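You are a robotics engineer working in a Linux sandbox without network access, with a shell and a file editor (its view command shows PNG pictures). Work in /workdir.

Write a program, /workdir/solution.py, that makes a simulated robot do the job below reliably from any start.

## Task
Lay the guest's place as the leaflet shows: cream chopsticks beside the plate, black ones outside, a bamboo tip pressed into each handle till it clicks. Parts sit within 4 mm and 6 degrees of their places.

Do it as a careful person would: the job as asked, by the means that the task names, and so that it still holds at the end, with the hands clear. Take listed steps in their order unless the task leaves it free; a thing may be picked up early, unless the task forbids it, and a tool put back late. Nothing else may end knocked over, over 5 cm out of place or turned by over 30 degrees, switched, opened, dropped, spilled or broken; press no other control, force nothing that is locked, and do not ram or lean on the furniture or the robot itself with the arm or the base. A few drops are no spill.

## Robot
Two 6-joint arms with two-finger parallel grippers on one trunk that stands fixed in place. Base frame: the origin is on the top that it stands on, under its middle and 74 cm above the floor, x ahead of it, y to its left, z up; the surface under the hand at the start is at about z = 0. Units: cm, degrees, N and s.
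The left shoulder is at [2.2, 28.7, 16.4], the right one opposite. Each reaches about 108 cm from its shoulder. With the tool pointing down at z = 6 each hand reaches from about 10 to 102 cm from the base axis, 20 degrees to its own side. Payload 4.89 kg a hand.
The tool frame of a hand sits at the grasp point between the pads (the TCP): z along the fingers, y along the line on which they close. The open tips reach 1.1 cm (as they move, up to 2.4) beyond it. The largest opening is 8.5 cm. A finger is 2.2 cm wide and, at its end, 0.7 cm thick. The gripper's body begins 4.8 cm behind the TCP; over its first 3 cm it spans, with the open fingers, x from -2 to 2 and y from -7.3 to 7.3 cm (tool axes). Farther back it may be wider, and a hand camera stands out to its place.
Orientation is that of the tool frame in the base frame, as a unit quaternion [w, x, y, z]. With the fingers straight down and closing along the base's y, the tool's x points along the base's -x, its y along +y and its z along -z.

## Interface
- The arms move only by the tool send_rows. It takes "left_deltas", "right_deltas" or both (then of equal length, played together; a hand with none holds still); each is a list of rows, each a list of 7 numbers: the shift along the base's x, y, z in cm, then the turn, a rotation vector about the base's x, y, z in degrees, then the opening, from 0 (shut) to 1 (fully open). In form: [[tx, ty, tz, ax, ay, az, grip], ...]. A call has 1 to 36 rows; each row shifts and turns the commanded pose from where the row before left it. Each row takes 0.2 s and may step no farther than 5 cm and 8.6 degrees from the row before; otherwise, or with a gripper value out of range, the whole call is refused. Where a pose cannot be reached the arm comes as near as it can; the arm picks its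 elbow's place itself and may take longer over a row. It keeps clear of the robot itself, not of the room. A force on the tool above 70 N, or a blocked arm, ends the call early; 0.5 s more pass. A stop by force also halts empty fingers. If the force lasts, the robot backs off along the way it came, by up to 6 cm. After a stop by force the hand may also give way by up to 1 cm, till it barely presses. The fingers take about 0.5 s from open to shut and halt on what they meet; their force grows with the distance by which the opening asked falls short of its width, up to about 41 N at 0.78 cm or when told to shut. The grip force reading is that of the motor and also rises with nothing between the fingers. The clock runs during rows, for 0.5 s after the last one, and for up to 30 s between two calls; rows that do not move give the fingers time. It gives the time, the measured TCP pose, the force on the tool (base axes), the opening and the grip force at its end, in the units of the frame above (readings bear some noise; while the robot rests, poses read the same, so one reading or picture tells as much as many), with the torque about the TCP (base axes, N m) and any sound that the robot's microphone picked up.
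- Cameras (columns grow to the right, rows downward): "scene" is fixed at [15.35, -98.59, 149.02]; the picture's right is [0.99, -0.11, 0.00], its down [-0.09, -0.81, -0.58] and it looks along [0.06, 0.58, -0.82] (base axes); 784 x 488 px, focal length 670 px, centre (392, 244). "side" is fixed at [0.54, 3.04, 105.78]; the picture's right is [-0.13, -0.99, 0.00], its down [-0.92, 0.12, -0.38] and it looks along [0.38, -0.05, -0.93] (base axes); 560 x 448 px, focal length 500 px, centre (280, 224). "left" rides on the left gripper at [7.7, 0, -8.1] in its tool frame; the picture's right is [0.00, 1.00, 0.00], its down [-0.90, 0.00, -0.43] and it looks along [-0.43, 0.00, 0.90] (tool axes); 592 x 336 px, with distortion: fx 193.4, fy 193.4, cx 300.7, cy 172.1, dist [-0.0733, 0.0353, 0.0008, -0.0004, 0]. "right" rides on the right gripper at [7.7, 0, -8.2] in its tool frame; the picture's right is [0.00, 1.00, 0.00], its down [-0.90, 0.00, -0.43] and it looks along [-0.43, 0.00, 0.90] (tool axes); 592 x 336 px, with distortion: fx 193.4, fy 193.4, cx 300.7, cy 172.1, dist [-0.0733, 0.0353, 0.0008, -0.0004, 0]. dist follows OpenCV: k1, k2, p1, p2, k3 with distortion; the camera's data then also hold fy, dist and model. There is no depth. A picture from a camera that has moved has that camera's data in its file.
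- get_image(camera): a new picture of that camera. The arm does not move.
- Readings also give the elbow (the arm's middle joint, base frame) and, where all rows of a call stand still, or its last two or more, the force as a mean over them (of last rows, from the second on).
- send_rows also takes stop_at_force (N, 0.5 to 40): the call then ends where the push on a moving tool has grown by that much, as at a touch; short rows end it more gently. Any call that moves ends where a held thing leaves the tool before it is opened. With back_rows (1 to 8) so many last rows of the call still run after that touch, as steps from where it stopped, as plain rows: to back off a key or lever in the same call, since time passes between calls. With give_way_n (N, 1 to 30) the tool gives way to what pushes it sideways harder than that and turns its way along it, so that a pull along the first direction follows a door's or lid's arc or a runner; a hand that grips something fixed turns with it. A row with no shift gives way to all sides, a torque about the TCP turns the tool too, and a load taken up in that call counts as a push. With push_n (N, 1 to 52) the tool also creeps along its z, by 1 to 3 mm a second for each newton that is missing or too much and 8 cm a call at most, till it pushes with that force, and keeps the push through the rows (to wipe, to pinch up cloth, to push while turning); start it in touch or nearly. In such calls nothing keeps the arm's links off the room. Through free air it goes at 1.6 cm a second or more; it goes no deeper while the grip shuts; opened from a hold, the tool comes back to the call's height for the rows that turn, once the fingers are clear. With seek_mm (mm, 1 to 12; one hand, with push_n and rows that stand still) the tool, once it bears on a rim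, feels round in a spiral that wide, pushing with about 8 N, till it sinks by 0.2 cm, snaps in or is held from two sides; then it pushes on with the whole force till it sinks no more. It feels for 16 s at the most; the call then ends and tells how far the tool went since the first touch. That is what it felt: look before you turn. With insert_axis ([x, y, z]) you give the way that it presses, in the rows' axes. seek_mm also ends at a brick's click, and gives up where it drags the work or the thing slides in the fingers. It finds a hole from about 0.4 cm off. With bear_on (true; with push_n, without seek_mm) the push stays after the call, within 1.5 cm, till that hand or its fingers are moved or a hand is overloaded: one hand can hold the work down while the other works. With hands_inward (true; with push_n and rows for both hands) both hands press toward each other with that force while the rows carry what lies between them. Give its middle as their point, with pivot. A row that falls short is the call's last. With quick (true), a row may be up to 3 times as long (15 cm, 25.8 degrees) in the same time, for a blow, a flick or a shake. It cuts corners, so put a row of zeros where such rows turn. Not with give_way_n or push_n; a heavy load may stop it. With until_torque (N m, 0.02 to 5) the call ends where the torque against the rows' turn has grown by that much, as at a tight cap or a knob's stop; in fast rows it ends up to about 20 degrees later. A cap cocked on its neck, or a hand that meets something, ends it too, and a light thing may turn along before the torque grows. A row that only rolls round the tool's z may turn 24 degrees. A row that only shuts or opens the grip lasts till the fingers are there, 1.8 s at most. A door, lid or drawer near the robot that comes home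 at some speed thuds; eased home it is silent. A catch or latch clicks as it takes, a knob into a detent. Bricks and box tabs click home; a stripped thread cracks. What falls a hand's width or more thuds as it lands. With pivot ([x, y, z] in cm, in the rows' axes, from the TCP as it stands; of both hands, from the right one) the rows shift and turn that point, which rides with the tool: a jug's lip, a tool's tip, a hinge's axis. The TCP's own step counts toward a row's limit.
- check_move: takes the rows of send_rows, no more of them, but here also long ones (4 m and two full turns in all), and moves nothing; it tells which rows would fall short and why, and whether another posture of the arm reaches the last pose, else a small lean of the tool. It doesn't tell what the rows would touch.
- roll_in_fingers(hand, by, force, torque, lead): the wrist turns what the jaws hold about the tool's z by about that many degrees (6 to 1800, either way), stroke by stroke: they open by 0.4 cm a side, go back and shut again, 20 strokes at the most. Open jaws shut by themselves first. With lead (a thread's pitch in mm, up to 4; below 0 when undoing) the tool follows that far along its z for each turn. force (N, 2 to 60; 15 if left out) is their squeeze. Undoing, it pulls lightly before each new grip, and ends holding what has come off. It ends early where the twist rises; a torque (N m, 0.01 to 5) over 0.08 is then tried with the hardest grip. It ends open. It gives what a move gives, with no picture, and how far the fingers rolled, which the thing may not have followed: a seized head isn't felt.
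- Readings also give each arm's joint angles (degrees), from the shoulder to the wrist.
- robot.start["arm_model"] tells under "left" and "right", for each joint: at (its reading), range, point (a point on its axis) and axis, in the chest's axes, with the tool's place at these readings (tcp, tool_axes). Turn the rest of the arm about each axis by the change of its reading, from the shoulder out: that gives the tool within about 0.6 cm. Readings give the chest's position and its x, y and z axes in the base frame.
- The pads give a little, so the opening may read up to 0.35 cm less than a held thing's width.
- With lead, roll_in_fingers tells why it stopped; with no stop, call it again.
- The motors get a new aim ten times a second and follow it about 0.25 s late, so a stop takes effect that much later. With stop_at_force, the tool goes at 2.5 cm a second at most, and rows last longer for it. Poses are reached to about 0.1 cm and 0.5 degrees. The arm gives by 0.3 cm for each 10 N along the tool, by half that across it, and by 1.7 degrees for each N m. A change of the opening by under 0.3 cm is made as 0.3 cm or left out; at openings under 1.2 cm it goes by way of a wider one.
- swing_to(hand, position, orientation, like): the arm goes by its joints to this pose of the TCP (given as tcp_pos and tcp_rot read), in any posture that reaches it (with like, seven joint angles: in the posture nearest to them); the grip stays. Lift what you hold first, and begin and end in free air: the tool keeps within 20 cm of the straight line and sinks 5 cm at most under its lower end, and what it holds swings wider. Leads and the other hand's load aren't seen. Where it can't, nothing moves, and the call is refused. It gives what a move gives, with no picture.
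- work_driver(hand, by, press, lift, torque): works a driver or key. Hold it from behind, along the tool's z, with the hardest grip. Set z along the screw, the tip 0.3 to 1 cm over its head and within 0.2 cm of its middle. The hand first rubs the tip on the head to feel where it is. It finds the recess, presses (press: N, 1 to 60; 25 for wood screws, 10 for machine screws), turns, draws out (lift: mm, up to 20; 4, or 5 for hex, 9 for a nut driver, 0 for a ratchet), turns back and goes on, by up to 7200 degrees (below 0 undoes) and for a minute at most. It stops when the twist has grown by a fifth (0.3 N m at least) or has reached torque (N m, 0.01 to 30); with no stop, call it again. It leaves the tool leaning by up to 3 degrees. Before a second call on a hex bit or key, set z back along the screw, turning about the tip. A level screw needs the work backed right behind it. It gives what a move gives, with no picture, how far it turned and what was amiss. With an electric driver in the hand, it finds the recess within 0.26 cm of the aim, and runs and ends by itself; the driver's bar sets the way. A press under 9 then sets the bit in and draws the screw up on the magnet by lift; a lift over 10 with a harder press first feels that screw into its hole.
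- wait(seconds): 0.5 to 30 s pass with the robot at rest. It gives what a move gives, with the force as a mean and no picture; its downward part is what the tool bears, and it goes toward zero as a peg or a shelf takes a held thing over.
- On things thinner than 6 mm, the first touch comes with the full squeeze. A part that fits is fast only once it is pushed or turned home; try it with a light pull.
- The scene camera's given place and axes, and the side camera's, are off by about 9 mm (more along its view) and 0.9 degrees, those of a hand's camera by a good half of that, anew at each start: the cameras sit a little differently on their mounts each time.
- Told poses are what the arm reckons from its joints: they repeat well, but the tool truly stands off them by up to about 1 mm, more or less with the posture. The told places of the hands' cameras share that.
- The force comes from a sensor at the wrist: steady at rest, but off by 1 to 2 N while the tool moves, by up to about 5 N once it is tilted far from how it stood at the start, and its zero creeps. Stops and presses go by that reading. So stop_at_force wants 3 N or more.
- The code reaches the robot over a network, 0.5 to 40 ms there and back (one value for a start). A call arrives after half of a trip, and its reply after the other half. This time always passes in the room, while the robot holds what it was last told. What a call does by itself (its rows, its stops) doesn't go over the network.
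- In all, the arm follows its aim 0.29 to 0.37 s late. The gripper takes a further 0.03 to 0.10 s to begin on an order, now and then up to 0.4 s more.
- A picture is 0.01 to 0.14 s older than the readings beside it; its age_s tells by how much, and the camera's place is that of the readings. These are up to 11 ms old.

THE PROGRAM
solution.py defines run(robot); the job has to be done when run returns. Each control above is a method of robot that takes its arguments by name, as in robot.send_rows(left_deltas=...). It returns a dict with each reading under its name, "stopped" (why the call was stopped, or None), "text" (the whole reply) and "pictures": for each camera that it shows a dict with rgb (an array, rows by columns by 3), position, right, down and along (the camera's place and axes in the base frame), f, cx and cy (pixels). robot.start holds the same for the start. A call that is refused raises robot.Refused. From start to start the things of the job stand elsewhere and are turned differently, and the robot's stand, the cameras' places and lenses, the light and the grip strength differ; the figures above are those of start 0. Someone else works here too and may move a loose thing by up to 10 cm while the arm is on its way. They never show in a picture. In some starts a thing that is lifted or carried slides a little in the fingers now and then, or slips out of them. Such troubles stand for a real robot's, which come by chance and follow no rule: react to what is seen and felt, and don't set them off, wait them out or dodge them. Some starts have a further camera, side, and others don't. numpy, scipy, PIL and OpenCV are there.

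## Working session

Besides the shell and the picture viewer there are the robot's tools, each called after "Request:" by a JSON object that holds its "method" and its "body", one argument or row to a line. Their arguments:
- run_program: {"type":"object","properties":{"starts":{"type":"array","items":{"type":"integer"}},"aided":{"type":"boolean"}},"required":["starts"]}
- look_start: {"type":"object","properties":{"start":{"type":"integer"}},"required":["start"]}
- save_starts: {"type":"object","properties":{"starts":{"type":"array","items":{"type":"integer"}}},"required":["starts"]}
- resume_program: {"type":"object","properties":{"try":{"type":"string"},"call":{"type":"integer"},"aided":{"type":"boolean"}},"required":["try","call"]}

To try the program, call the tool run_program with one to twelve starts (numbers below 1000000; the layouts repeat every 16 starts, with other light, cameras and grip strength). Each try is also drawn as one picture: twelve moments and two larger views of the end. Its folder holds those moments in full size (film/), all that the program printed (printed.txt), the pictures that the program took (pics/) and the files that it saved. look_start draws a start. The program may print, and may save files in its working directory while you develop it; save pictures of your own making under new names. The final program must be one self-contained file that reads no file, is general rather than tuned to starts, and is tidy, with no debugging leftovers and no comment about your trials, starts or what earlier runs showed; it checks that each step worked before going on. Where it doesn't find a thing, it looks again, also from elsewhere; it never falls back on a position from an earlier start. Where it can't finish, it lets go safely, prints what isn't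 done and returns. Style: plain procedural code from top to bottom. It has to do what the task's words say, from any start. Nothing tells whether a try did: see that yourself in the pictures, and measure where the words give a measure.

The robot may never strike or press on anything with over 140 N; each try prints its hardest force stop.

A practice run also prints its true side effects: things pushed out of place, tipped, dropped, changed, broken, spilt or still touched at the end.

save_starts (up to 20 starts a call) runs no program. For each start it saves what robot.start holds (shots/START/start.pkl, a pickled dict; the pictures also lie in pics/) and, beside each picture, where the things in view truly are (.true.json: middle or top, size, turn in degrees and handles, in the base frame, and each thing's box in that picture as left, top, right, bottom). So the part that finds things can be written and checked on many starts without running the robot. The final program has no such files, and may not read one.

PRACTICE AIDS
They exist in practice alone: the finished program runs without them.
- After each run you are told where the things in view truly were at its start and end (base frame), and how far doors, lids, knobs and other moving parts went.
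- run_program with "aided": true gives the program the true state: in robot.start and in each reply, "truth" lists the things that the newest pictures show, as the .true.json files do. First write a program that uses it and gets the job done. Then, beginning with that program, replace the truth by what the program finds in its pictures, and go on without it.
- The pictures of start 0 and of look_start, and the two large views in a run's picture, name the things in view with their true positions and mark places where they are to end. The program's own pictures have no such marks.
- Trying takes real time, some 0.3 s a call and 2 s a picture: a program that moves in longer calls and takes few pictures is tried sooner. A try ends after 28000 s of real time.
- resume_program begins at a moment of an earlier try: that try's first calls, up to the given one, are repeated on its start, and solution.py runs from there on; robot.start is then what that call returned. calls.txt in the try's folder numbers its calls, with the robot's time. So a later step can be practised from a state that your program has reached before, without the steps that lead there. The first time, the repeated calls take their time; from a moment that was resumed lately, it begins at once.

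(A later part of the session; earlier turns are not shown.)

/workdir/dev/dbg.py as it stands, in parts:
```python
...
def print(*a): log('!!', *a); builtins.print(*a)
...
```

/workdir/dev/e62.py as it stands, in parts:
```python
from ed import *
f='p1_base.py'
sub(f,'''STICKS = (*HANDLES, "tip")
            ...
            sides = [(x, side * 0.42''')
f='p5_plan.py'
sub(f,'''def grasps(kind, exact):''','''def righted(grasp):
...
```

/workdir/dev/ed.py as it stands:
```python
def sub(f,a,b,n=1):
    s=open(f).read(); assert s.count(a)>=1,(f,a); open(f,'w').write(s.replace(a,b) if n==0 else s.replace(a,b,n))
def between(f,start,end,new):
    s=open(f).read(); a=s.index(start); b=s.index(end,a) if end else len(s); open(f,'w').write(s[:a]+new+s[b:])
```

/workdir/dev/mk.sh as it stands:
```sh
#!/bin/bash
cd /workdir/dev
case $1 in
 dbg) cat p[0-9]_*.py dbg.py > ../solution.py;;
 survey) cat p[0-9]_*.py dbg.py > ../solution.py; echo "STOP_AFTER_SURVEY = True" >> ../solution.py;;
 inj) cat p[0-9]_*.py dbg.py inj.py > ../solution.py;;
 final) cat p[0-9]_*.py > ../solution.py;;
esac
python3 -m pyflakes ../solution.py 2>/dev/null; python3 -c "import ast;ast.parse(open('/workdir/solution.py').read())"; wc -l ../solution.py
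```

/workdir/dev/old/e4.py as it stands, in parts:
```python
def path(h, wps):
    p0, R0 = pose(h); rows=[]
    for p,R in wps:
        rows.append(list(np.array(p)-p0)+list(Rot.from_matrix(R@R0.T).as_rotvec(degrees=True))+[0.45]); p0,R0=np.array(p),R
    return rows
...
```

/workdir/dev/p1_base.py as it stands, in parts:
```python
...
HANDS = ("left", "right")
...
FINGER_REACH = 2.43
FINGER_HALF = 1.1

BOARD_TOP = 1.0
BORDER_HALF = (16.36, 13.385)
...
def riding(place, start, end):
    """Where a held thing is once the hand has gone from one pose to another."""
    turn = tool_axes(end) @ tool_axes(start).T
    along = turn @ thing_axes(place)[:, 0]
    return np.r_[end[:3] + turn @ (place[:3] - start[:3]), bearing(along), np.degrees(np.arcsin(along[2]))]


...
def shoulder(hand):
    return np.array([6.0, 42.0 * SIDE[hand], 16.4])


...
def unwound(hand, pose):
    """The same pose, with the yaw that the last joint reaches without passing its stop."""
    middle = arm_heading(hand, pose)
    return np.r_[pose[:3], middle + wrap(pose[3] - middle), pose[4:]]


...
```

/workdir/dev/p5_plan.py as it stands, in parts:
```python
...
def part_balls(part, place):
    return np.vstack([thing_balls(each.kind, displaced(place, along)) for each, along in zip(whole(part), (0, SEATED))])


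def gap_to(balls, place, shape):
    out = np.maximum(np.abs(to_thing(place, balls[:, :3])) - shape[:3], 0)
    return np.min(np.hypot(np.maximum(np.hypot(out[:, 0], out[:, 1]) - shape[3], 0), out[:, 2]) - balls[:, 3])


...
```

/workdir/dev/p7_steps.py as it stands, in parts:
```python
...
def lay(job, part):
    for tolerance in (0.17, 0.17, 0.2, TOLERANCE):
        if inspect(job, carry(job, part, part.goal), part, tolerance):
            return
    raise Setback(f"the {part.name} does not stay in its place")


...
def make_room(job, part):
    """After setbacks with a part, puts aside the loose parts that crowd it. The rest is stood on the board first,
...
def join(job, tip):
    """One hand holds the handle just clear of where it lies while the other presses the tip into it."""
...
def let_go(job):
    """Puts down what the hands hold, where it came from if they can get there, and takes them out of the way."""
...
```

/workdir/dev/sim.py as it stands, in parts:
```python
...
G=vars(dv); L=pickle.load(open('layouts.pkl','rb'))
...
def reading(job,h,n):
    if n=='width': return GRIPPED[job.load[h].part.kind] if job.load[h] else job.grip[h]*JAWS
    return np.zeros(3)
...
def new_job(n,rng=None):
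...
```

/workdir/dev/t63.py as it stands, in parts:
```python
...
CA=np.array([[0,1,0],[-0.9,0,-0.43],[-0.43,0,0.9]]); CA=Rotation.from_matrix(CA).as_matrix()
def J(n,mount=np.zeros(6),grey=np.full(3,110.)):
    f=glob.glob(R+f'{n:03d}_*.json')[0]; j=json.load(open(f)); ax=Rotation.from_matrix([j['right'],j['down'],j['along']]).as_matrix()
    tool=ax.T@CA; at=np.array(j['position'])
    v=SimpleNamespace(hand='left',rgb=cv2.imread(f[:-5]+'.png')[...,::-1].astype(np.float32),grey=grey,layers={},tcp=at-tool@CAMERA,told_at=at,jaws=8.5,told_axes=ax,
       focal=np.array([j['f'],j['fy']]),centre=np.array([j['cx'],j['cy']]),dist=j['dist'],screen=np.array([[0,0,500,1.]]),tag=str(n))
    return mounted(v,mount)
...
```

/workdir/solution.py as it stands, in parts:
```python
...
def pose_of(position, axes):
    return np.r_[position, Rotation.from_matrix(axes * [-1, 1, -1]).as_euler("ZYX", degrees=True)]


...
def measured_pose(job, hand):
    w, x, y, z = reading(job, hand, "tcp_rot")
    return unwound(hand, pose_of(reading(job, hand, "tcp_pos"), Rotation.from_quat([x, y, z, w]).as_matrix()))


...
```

Request:
{"method": "resume_program", "body": {
  "try": "056_start61004",
  "call": 222,
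  "aided": true
}}

```text
start 61004: the program ran to its end; ended at 280 s after 14 calls; force stops 0; side effects: cv rest is still touched; picture: runs/057_start61004/film.png
truly, at the start (base frame, cm): lacquer place board middle [32.2, 3.3, 0.7], turned -90.0 degrees; chopstick rest middle [19.8, 43.7, 1.4], turned -91.0 degrees; bone plate middle [36.8, 40.2, 1.7], turned -91.0 degrees; handleless cup middle [24.4, 32.6, 3.1], turned -91.0 degrees; cream chopstick handle middle [24.5, -22.0, 2.2], turned -88.0 degrees; cream chopstick handle middle [24.7, -27.0, 2.2], turned -88.0 degrees; black chopstick handle middle [24.9, -32.0, 2.2], turned -88.0 degrees; black chopstick handle middle [25.0, -37.0, 2.2], turned -88.0 degrees; bamboo tip middle [39.6, -21.6, 2.0], turned -88.0 degrees; bamboo tip middle [39.8, -26.6, 2.0], turned -88.0 degrees; bamboo tip middle [39.9, -31.5, 2.0], turned -88.0 degrees; bamboo tip middle [40.1, -36.6, 2.0], turned -88.0 degrees; place setting leaflet middle [59.0, -2.0, 13.3], turned -87.0 degrees; chopstick tray middle [30.7, -29.4, 1.1], turned -88.0 degrees
truly, at the end (base frame, cm): lacquer place board middle [32.2, 3.3, 0.7], turned -90.0 degrees; chopstick rest middle [23.1, 23.7, 3.4], turned -93.0 degrees; bone plate middle [36.8, 40.2, 1.7], turned -91.0 degrees; handleless cup middle [37.2, 10.2, 3.6], turned -87.0 degrees; cream chopstick handle middle [24.5, -22.0, 2.2], turned -88.0 degrees; cream chopstick handle middle [24.7, -27.0, 2.2], turned -88.0 degrees; black chopstick handle middle [24.9, -32.0, 2.2], turned -88.0 degrees; black chopstick handle middle [25.0, -37.0, 2.2], turned -88.0 degrees; bamboo tip middle [39.6, -21.6, 2.0], turned -88.0 degrees; bamboo tip middle [39.8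, -26.6, 2.0], turned -88.0 degrees; bamboo tip middle [39.9, -31.5, 2.0], turned -88.0 degrees; bamboo tip middle [40.1, -36.6, 2.0], turned -88.0 degrees; china tray middle [30.8, 40.3, 0.7], turned -91.0 degrees; place setting leaflet middle [59.0, -2.0, 13.3], turned -87.0 degrees; hot pot leaflet middle [62.9, -12.0, 89.3], turned -90.0 degrees
t: 271.1 left_tcp_pos: [40.09, 9.99, 54.92] left_tcp_rot: [-0.001, -0.002, 1.0, 0.002] left_ft_force: [0.0, -0.1, -0.7] left_torque: [0.01, -0.02, 0.0] left_wid
down [ 20.21  39.34   3.78 -96.04  24.63 -11.21] 3.16 [ 0.4 -0.2 -1.8] [([19.8, 43.7, 1.4], -91.0, 0, [0.5, 2.3])]
left [40.09  9.99 54.92  0.23  0.11  0.23]
shut [ 20.22  39.34   3.82 -95.84  24.58 -11.08] 2.18 [ 1.   0.1 -0.5] [([20.0, 43.7, 1.5], -93.0, 4, [0.5, 2.5])]
up [ 20.2   39.3    5.75 -96.02  24.48 -11.2 ] 2.18 [ 0.5  0.4 -2.3] [([20.0, 43.7, 3.4], -93.0, 4, [2.4, 4.4])]
0 [ 21.02  34.34   5.77 -95.85  24.49 -11.16] 2.18 [ 0.1  0.6 -2.8] [([20.8, 38.7, 3.4], -93.0, 4, [2.4, 4.4])]
1 [ 21.74  29.28   5.76 -96.02  24.48 -11.2 ] 2.18 [ 0.7  0.1 -2.8] [([21.6, 33.7, 3.4], -93.0, 4, [2.4, 4.4])]
2 [ 22.47  24.27   5.75 -96.02  24.48 -11.2 ] 2.18 [ 0.7  0.5 -2.6] [([22.3, 28.7, 3.4], -93.0, 4, [2.4, 4.4])]
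3 [ 23.27  19.31   5.78 -96.04  24.63 -11.21] 2.18 [ 0.2  0.2 -2.7] [([23.1, 23.7, 3.4], -93.0, 4, [2.4, 4.4])]
```

```bash
cd /workdir/dev; cat > x74.py <<'E'

def run(robot):
    np.set_printoptions(precision=2, suppress=True)
    job = SimpleNamespace(robot=robot, reply=robot.start)
    print(measured_pose(job, 'right'), robot.start['stopped'], reading(job, 'right', 'width'), reading(job, 'right', 'ft_force'))
    print([t for c in ('right', 'scene') for t in robot.get_image(camera=c).get('truth') or [] if 'k rest' in t['name']][:1])
E
cat p[0-9]_*.py x74.py > ../solution.py; cat sim.py | head -70
```

```text
"""planner-only dry run over the layouts"""
from dv import *
import dv, kin, traceback, multiprocessing as mp
G=vars(dv); L=pickle.load(open('layouts.pkl','rb'))
def arm(h,p): return kin.ik(h,p[:3],tool_axes(p))
def ok(job,h,p,others):
    r=arm(h,p)
    if r is None or kin.selfgap(r[1])[0]<0.3: return False
    return others is None or kin.gap(r[1],others[1])[0]>0.5
def reachable(job,*legs):
    at=dict(job.aim)
    for h,path in legs:
        o=arm(other(h),at[other(h)])
        for p in path:
            p=unwound(h,p)
            for k in (0.25,0.5,0.75,1):
                if not ok(job,h,at[h]+(p-at[h])*k,o): return False
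            at[h]=p
    return True
def go(job,h,*poses,**o):
    if not reachable(job,(h,poses)): job.notes.append(f'go? {h} {sys._getframe(1).f_code.co_name} {poses[-1].round()}')
    job.aim[h]=unwound(h,poses[-1]); job.moves+=1
def feel(job,h,shift,force,step=0.1):
    if sys._getframe(1).f_code.co_name=='set_down': shift=shift+0.7*UP
    job.aim[h]=moved(job.aim[h],shift*(0.6 if sys._getframe(1).f_code.co_name in('enter','press_home') and force<30 else 1)); job.heard_click=True; return False
def set_jaws(job,h,w): job.grip[h]=w/JAWS
def reading(job,h,n):
    if n=='width': return GRIPPED[job.load[h].part.kind] if job.load[h] else job.grip[h]*JAWS
    return np.zeros(3)
G.update(reachable=reachable,go=go,feel=feel,set_jaws=set_jaws,reading=reading,measured_pose=lambda job,h:job.aim[h].copy(),
  look=lambda job,h:SimpleNamespace(hand=h),sight=lambda v,k,p,s:p.copy(),sight_board=lambda *a:None,fit_board=lambda *a:None,clarity=lambda *a:1,facing=lambda *a:1)
def new_job(n,rng=None):
    T=L[n if n<16 else (1,7,14,2,6,10)[n%6]]; job=SimpleNamespace(reply={'text':''},parts=list_parts(),covered=set(),aim={'left':np.array([38.,14,35,0,0,0]),'right':np.array([38.,-30,35,0,0,0])},grip=dict.fromkeys(HANDS,1.0),load=dict.fromkeys(HANDS),mount=dict.fromkeys(HANDS),notes=[],moves=0,close_ups=[])
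    job.board=[tplace(t) for t in T if kind_of(t['name'])=='board'][0]
    if n>=16:
        rng=np.random.default_rng(n); job.board[0]=rng.uniform(29.5,33); job.board[1]+=rng.uniform(-1,1); job.board[3]=(n*37)%360-180
    lf=[t for t in T if 'leaflet' in t['name']][0]; yaw=lf['yaw']+90
    foot=np.r_[(np.array(lf['centre'])-FOOT*heading(yaw))[:2],0,yaw,0]; foot[:3]+=heading(yaw+90)*(job.board[1]-foot[1])
    G['find_leaflet']=lambda v,b:foot; note_fixtures(job,None)
    for k in [k for k in SHAPES if k!="toppled"]:
        ps=sorted((tplace(t) for t in T if kind_of(t['name'])==k),key=lambda p:np.hypot(*(p-job.board)[:2]))
        for part,p in zip([q for q in job.parts if q.kind==k],ps): part.place=np.r_[p[:4],0]
    return job
FOOT=9.4
def one(n):
    job=new_job(n); out=[]
    for name in ('plan_carry','plan_joining'):
        f=PL[name]
        def w(job,part,*a,f=f):
            GR=tip_grasps(part) if part.kind=='tip' else 0; R=r=f(job,part,*a); s=''
            if part.kind=='tip': s='' if r[0] is part.mate.goal else '*%.0f'%(r[0][3]+job.board[3]); r=r[1:]
            out.append(f'{part.kind[0]}{r[0][0].upper()}{[np.allclose(g,r[1]) for g in (GR if part.kind=='tip' else grasps(part.kind,False))].index(True)}'+(f'/{r[-1][4]:.0f}' if np.ndim(r[2]) else '')+s); return R
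        G[name]=w
    try:
        for part in job.parts:
            (G['join'] if part.kind=='tip' else G['lay'])(job,part); part.done=True
        let_go(job); park(job,'right'); set_jaws(job,'left',JAWS)
        for part in job.parts:
            if part.kind!='tip': inspect(job,'left',part,1)
        for h in HANDS: park(job,h)
    except Setback as e: out.append(f'FAIL {part.name}: {e} '+' '.join(f.name for f in traceback.extract_tb(e.__traceback__)))
    return f'{n} h{wrap(job.board[3]+90):.0f}: '+' '.join(out)+' '+str(job.notes[:3])
PL={k:G[k] for k in ('plan_carry','plan_joining')}
if __name__=='__main__':
    with mp.Pool(2) as p:
        for r in p.imap(one,[int(a) for a in sys.argv[1:]] or range(16)): print(r)
```

Request:
{"method": "resume_program", "body": {
  "try": "056_start61004",
  "call": 226,
  "aided": true
}}

```text
start 61004: the program ran to its end; ended at 277 s after 2 calls; force stops 0; side effects: none; picture: runs/058_start61004/film.png
truly, at the start (base frame, cm): lacquer place board middle [32.2, 3.3, 0.7], turned -90.0 degrees; chopstick rest middle [19.8, 43.7, 1.4], turned -91.0 degrees; bone plate middle [36.8, 40.2, 1.7], turned -91.0 degrees; handleless cup middle [24.4, 32.6, 3.1], turned -91.0 degrees; cream chopstick handle middle [24.5, -22.0, 2.2], turned -88.0 degrees; cream chopstick handle middle [24.7, -27.0, 2.2], turned -88.0 degrees; black chopstick handle middle [24.9, -32.0, 2.2], turned -88.0 degrees; black chopstick handle middle [25.0, -37.0, 2.2], turned -88.0 degrees; bamboo tip middle [39.6, -21.6, 2.0], turned -88.0 degrees; bamboo tip middle [39.8, -26.6, 2.0], turned -88.0 degrees; bamboo tip middle [39.9, -31.5, 2.0], turned -88.0 degrees; bamboo tip middle [40.1, -36.6, 2.0], turned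 -88.0 degrees; place setting leaflet middle [59.0, -2.0, 13.3], turned -87.0 degrees; chopstick tray middle [30.7, -29.4, 1.1], turned -88.0 degrees
truly, at the end (base frame, cm): lacquer place board middle [32.2, 3.3, 0.7], turned -90.0 degrees; chopstick rest middle [17.5, 37.9, 1.8], turned -85.0 degrees; bone plate middle [36.8, 40.2, 1.7], turned -91.0 degrees; handleless cup middle [37.2, 10.2, 3.6], turned -87.0 degrees; cream chopstick handle middle [24.5, -22.0, 2.2], turned -88.0 degrees; cream chopstick handle middle [24.7, -27.0, 2.2], turned -88.0 degrees; black chopstick handle middle [24.9, -32.0, 2.2], turned -88.0 degrees; black chopstick handle middle [25.0, -37.0, 2.2], turned -88.0 degrees; bamboo tip middle [39.6, -21.6, 2.0], turned -88.0 degrees; bamboo tip middle [39.8, -26.6, 2.0], turned -88.0 degrees; bamboo tip middle [39.9, -31.5, 2.0], turned -88.0 degrees; bamboo tip middle [40.1, -36.6, 2.0], turned -88.0 degrees; china tray middle [30.8, 40.3, 0.7], turned -91.0 degrees; hot pot leaflet middle [62.9, -12.0, 89.3], turned -90.0 degrees
[ 21.38  32.46   8.01 -45.77  24.82 -11.12] stopped in row 13 (right hand): the held thing left the tool; the commanded pose is now the measured one 0.0 [-1.8  0.9 -1. ]
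[{'name': 'chopstick rest', 'centre': [17.5, 37.9, 1.8], 'size': [12.4, 2.2, 1.8], 'yaw': -85.0, 'tilt': 157, 'foot_top_z': [0.5, 3.0]}]
```

```bash
cd /workdir/dev; awk '$2>100 && $2<260' ../runs/056_start62013/calls.txt | grep -v check_move | sed 's/ s send_rows/S/; s/ s get_image/I/' | awk '{printf "%s:%s ",$1,$2}' | cut -c1-300; echo; cat > t75.py <<'E'
from t63 import *
import t63
ims=[]
for s in ('056_start62013','056_start63013','046_start29021','046_start28012'):
    t63.R=f'/workdir/runs/{s}/pics/'; k=0
    for f in sorted(glob.glob(t63.R+'*.json'),key=lambda f:int(os.path.basename(f).split('_')[0])):
        n=int(os.path.basename(f).split('_')[0])
        if n:
            v=J(n); pose=pose_of(v.tcp,v.told_axes.T@CA)
            if v.tcp[2]<12 and v.tcp[1]>20 and k<3 and n<330: k+=1; print(s,n,os.path.basename(f)[4:9],pose)
E
python3 t75.py; cat > x74.py <<'E'

def run(robot):
    np.set_printoptions(precision=2, suppress=True)
    job = SimpleNamespace(robot=robot, reply=robot.start)
    print(measured_pose(job, 'right'), robot.start['stopped'], reading(job, 'right', 'width'), reading(job, 'right', 'ft_force'), reading(job, 'right', 'torque'))
    job.reply = robot.wait(seconds=0.5); print(measured_pose(job, 'right'), reading(job, 'right', 'ft_force'), reading(job, 'right', 'torque'))
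    print([(t['centre'], t['tilt']) for t in robot.get_image(camera='right').get('truth') or [] if 'k rest' in t['name'] or 'cup' in t['name']])
E
cat p[0-9]_*.py x74.py > ../solution.py
```

```text
70:107.7S 71:109.0S 75:114.6S 76:114.6I 77:115.5S 78:120.1S 79:122.8S 84:124.5S 86:130.4S 88:133.3S 90:136.5S 91:136.6I 93:141.7S 94:141.8I 96:143.5S 97:143.5I 99:145.2S 100:145.2I 102:147.0S 103:147.0I 105:153.3S 106:153.3I 108:157.1S 110:161.2S 111:162.5S 112:162.5I 114:164.2S 115:164.2I 117:165.9

056_start62013 90 right [ 19.66  32.67   7.72 -88.92  25.04  -0.31]
056_start62013 219 left. [27.05 32.93  8.66 -1.42 15.2  -0.1 ]
056_start62013 241 right [ 19.38  30.28   6.61 -88.59  44.86  -0.06]
056_start63013 88 right [ 20.54  34.28   7.71 -86.56  24.65   0.03]
046_start29021 88 right [ 19.56  35.7    7.8  -88.79  25.01   0.12]
046_start28012 146 right [ 19.74  37.49   7.83 -90.8   25.02   0.05]
046_start28012 212 left. [25.42 32.58  8.68 -1.58 14.99  0.09]
046_start28012 237 right [ 19.63  35.05   6.71 -91.07  45.25  -0.08]
```

Request:
{"method": "resume_program", "body": {
  "try": "056_start61004",
  "call": 138,
  "aided": true
}}

```text
start 61004: the program ran to its end; ended at 172 s after 2 calls; force stops 0; side effects: none; picture: runs/059_start61004/film.png
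truly, at the start (base frame, cm): lacquer place board middle [32.2, 3.3, 0.7], turned -90.0 degrees; chopstick rest middle [19.8, 43.7, 1.4], turned -91.0 degrees; bone plate middle [36.8, 40.2, 1.7], turned -91.0 degrees; handleless cup middle [24.4, 32.6, 3.1], turned -91.0 degrees; cream chopstick handle middle [24.5, -22.0, 2.2], turned -88.0 degrees; cream chopstick handle middle [24.7, -27.0, 2.2], turned -88.0 degrees; black chopstick handle middle [24.9, -32.0, 2.2], turned -88.0 degrees; black chopstick handle middle [25.0, -37.0, 2.2], turned -88.0 degrees; bamboo tip middle [39.6, -21.6, 2.0], turned -88.0 degrees; bamboo tip middle [39.8, -26.6, 2.0], turned -88.0 degrees; bamboo tip middle [39.9, -31.5, 2.0], turned -88.0 degrees; bamboo tip middle [40.1, -36.6, 2.0], turned -88.0 degrees; place setting leaflet middle [59.0, -2.0, 13.3], turned -87.0 degrees; chopstick tray middle [30.7, -29.4, 1.1], turned -88.0 degrees
truly, at the end (base frame, cm): lacquer place board middle [32.2, 3.3, 0.7], turned -90.0 degrees; chopstick rest middle [19.8, 43.7, 1.4], turned -91.0 degrees; bone plate middle [36.8, 40.2, 1.7], turned -91.0 degrees; handleless cup middle [25.3, 40.0, 3.1], turned -92.0 degrees; cream chopstick handle middle [24.5, -22.0, 2.2], turned -88.0 degrees; cream chopstick handle middle [24.7, -27.0, 2.2], turned -88.0 degrees; black chopstick handle middle [24.9, -32.0, 2.2], turned -88.0 degrees; black chopstick handle middle [25.0, -37.0, 2.2], turned -88.0 degrees; bamboo tip middle [39.6, -21.6, 2.0], turned -88.0 degrees; bamboo tip middle [39.8, -26.6, 2.0], turned -88.0 degrees; bamboo tip middle [39.9, -31.5, 2.0], turned -88.0 degrees; bamboo tip middle [40.1, -36.6, 2.0], turned -88.0 degrees; china tray middle [30.8, 40.3, 0.7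], turned -91.0 degrees; hot pot leaflet middle [62.9, -12.0, 89.3], turned -90.0 degrees
[ 21.18  36.2   10.33 -95.77  24.52 -10.82] None 3.2 [ 0.5  0.  -2.5] [0.16 0.17 0.05]
[ 21.18  36.21  10.31 -95.77  24.52 -10.82] [ 0.5  0.4 -2.2] [0.07 0.15 0.05]
[([19.8, 43.7, 1.4], 0), ([25.3, 40.0, 3.1], 0)]
```

```bash
cd /workdir/dev; python3 - <<'E'
from ed import *
sub('p5_plan.py','''            return False
        balls = np.vstack([balls, cargo])
''','''            return False
        if any(gap_to(cargo, np.r_[shoulder(each), 0, 0], ARM_BASE) < 1.0 for each in HANDS):  # the robot shields only itself
            return False
        balls = np.vstack([balls, cargo])
''')
sub('p1_base.py','''FINGER_HALF = 1.1
''','''FINGER_HALF = 1.1
ARM_BASE = (0.0, 0.0, 16.4, 7.5)
''')
E
cat > t76.py <<'E'
from sim import *
# the rest with 0..5 setbacks, in the tight layouts: does it get laid, and how near does it come to a base?
_go=G['go']
def go2(job,h,*poses,**o):
    load=job.load[h]; at=job.aim[h]
    for p in poses if load else ():
        p=unwound(h,p)
        for q in np.linspace(at,p,60):
            c=part_balls(load.part,riding(load.part.place,load.pose,q))
            job.near=min(job.near,*(gap_to(c,np.r_[shoulder(e),0,0],ARM_BASE) for e in HANDS))
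        at=p
    _go(job,h,*poses,**o)
G['go']=go2
def one(a):
    n,k=a; job=new_job(n); job.near=99; rest=job.parts[0]; rest.setbacks=k; out=[]
    for _ in range(4):
        try:
            let_go(job)
            if rest.setbacks: make_room(job,rest)
            lay(job,rest); break
        except Setback as e: rest.setbacks+=1; out.append(str(e)[:22])
    else: out.append('FAIL')
    return f'{n}/{k}: {job.near:.1f} {out or ""}{job.notes[:1] or ""}'
with mp.Pool(2) as p: print(' | '.join(p.map(one,[(n,k) for n in (12,13,5,4) for k in (0,1,2,4,6)])))
E
time python3 t76.py; time python3 sim.py $(seq 0 27) | cut -c1-130; python3 t64.py 64
```

```text
12/0: 5.4  | 12/1: 5.4  | 12/2: 5.4  | 12/4: 5.4  | 12/6: 5.4  | 13/0: 5.0  | 13/1: 5.0  | 13/2: 5.0  | 13/4: 2.5  | 13/6: 5.0  | 5/0: 5.8  | 5/1: 5.8  | 5/2: 5.8  | 5/4: 3.8  | 5/6: 5.8  | 4/0: 9.2  | 4/1: 9.2  | 4/2: 9.2  | 4/4: 4.3  | 4/6: 9.2 
0 h4: rR0 cR0 cR0 bR0 bR0 tR0/-8 tR0/-8 tR0/-8 tR0/-8 cL0 pL16 []
1 h77: rR0 cR0 cR0 bR0 bR0 tL0/-8 tL0/-8 tL2/-8 tL2/-8 cL0 pL17 []
2 h0: rR0 cR0 cR0 bR0 bR0 tR0/-8 tR0/-8 tR0/-8 tR0/-8 cL0 pL18 []
3 h-1: rR0 cR0 cR0 bR0 bR0 tR0/-8 tR0/-8 tR0/-8 tR0/-8 cL0 pL16 []
4 h-2: rR0 cR0 cR0 bR0 bR0 tR0/-8 tR0/-8 tR0/-8 tR0/-8 cL0 pL18 []
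5 h-1: rR0 cR0 cR0 bR0 bR0 tR0/-8 tR0/-8 tR0/-8 tR0/-8 cL0 pL18 []
6 h-4: rR0 cR0 cR0 bR0 bR0 tR0/-8 tR0/-8 tR0/-8 tR0/-8 cL0 pL18 []
7 h-101: rR0 cR0 cR0 bR0 bR0 tR0/-8 tR0/-8 tR0/-8 tR2/-8 cL0 pL16 []
8 h2: rR0 cR0 cR0 bR0 bR0 tR0/-8 tR0/-8 tR0/-8 tR0/-8 cL0 pL16 []
9 h0: rR0 cR0 cR0 bR0 bR0 tR0/-8 tR0/-8 tR0/-8 tR0/-8 cL10 pL16 []
10 h-5: rR0 cR0 cR0 bR0 bR0 tR0/-8 tR0/-8 tR0/-8 tR0/-8 cL0 pL18 []
11 h1: rR0 cR0 cR0 bR0 bR0 tR0/-8 tR0/-8 tR0/-8 tR0/-8 cL0 pL16 []
12 h0: rR2 cR0 cR0 bR0 bR0 tR0/-8 tR0/-8 tR0/-8 tR0/-8 cL8 pL18 []
13 h0: rR0 cR0 cR0 bR0 bR0 tR0/-8 tR0/-8 tR0/-8 tR0/-8 cL0 pL19 []
14 h176: rR0 cR0 cR0 bR0 bR0 tR2/-8 tR1/-8 tR1/-8 tR3/-8 cL0 pL17 []
15 h2: rR0 cR0 cR0 bR0 bR0 tR0/-8 tR0/-8 tR0/-8 tR0/-8 cL0 pL18 []
16 h142: rR0 cR0 cR0 bR0 bR0 tL0/-8 tL0/-8 tL2/-8 tL5/-8 cL0 pL17 []
17 h179: rR0 cR0 cR0 bR0 bR0 tR0/-8 tR2/-8 tR1/-8 tR1/-8 cL0 pL18 []
18 h-144: rR0 cR0 cR0 bR0 bR0 tR0/-8 tR0/-8 tR2/-8 tR0/-8*-90 bR3 bR3 cL0 pL17 []
19 h-107: rR0 cR0 cR0 bR0 bR0 tR0/-8 tR0/-8 tR0/-8 tR2/-8 cL0 pL16 []
20 h-70: rR0 cR0 cR0 bR0 bR0 tR0/-8 tR0/-8 tR0/-8 tR0/-8 cL0 pL17 []
21 h-33: rR0 cR0 cR0 bR0 bR0 tR0/-8 tR0/-8 tR0/-8 tR0/-8 cL0 pL16 []
22 h4: rR0 cR0 cR0 bR0 bR0 tR0/-8 tR0/-8 tR0/-8 tR0/-8 cL0 pL16 []
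23 h41: rR0 cR0 cR0 bR0 bR0 tL0/-8 tL2/-8 tL2/-8 tL5/-8 cL0 pL18 []
24 h78: rR0 cR0 cR0 bR0 bR0 tL0/-8 tL0/-8 tL2/-8 tL2/-8 cL0 pL18 []
25 h115: rR0 cR0 cR0 bR0 bR0 tL1/-8 tL0/-8 tL0/-8 tL0/-8 cL0 pL18 []
26 h152: rR0 cR0 cR0 bR0 bR0 tL0/-8 tL2/-8 tL2/-8 tL5/-8 cL0 pL16 []
27 h-171: rR0 cR0 cR0 bR0 bR0 tR1/-8 tR3/-8 tR5/-8 tL2/-8 cL0 pL16 []
16 [ 14.  23. 315.] ['no hand can take the cho', 'no hand can take the cho', 'no hand can take the cho', 'no hand can take the cho', 'no hand can take the cho', 'FAIL'] []
60 [ 19.  34. 293.] ['no hand can take the cho', 'up'] []
62 64
real	0m21.019s
user	0m38.609s
sys	0m0.233s

real	2m19.208s
user	4m34.249s
sys	0m0.190s
```

```bash
cd /workdir/dev; ./mk.sh final; cp ../solution.py bak/final_060.py; mkdir -p bak/060; cp p[0-9]_*.py bak/060/; diff bak/final_056.py ../solution.py
```

```text
1348 ../solution.py
25a26
> ARM_BASE = (0.0, 0.0, 16.4, 7.5)
732a734,735
>             return False
>         if any(gap_to(cargo, np.r_[shoulder(each), 0, 0], ARM_BASE) < 1.0 for each in HANDS):  # the robot shields only itself
```

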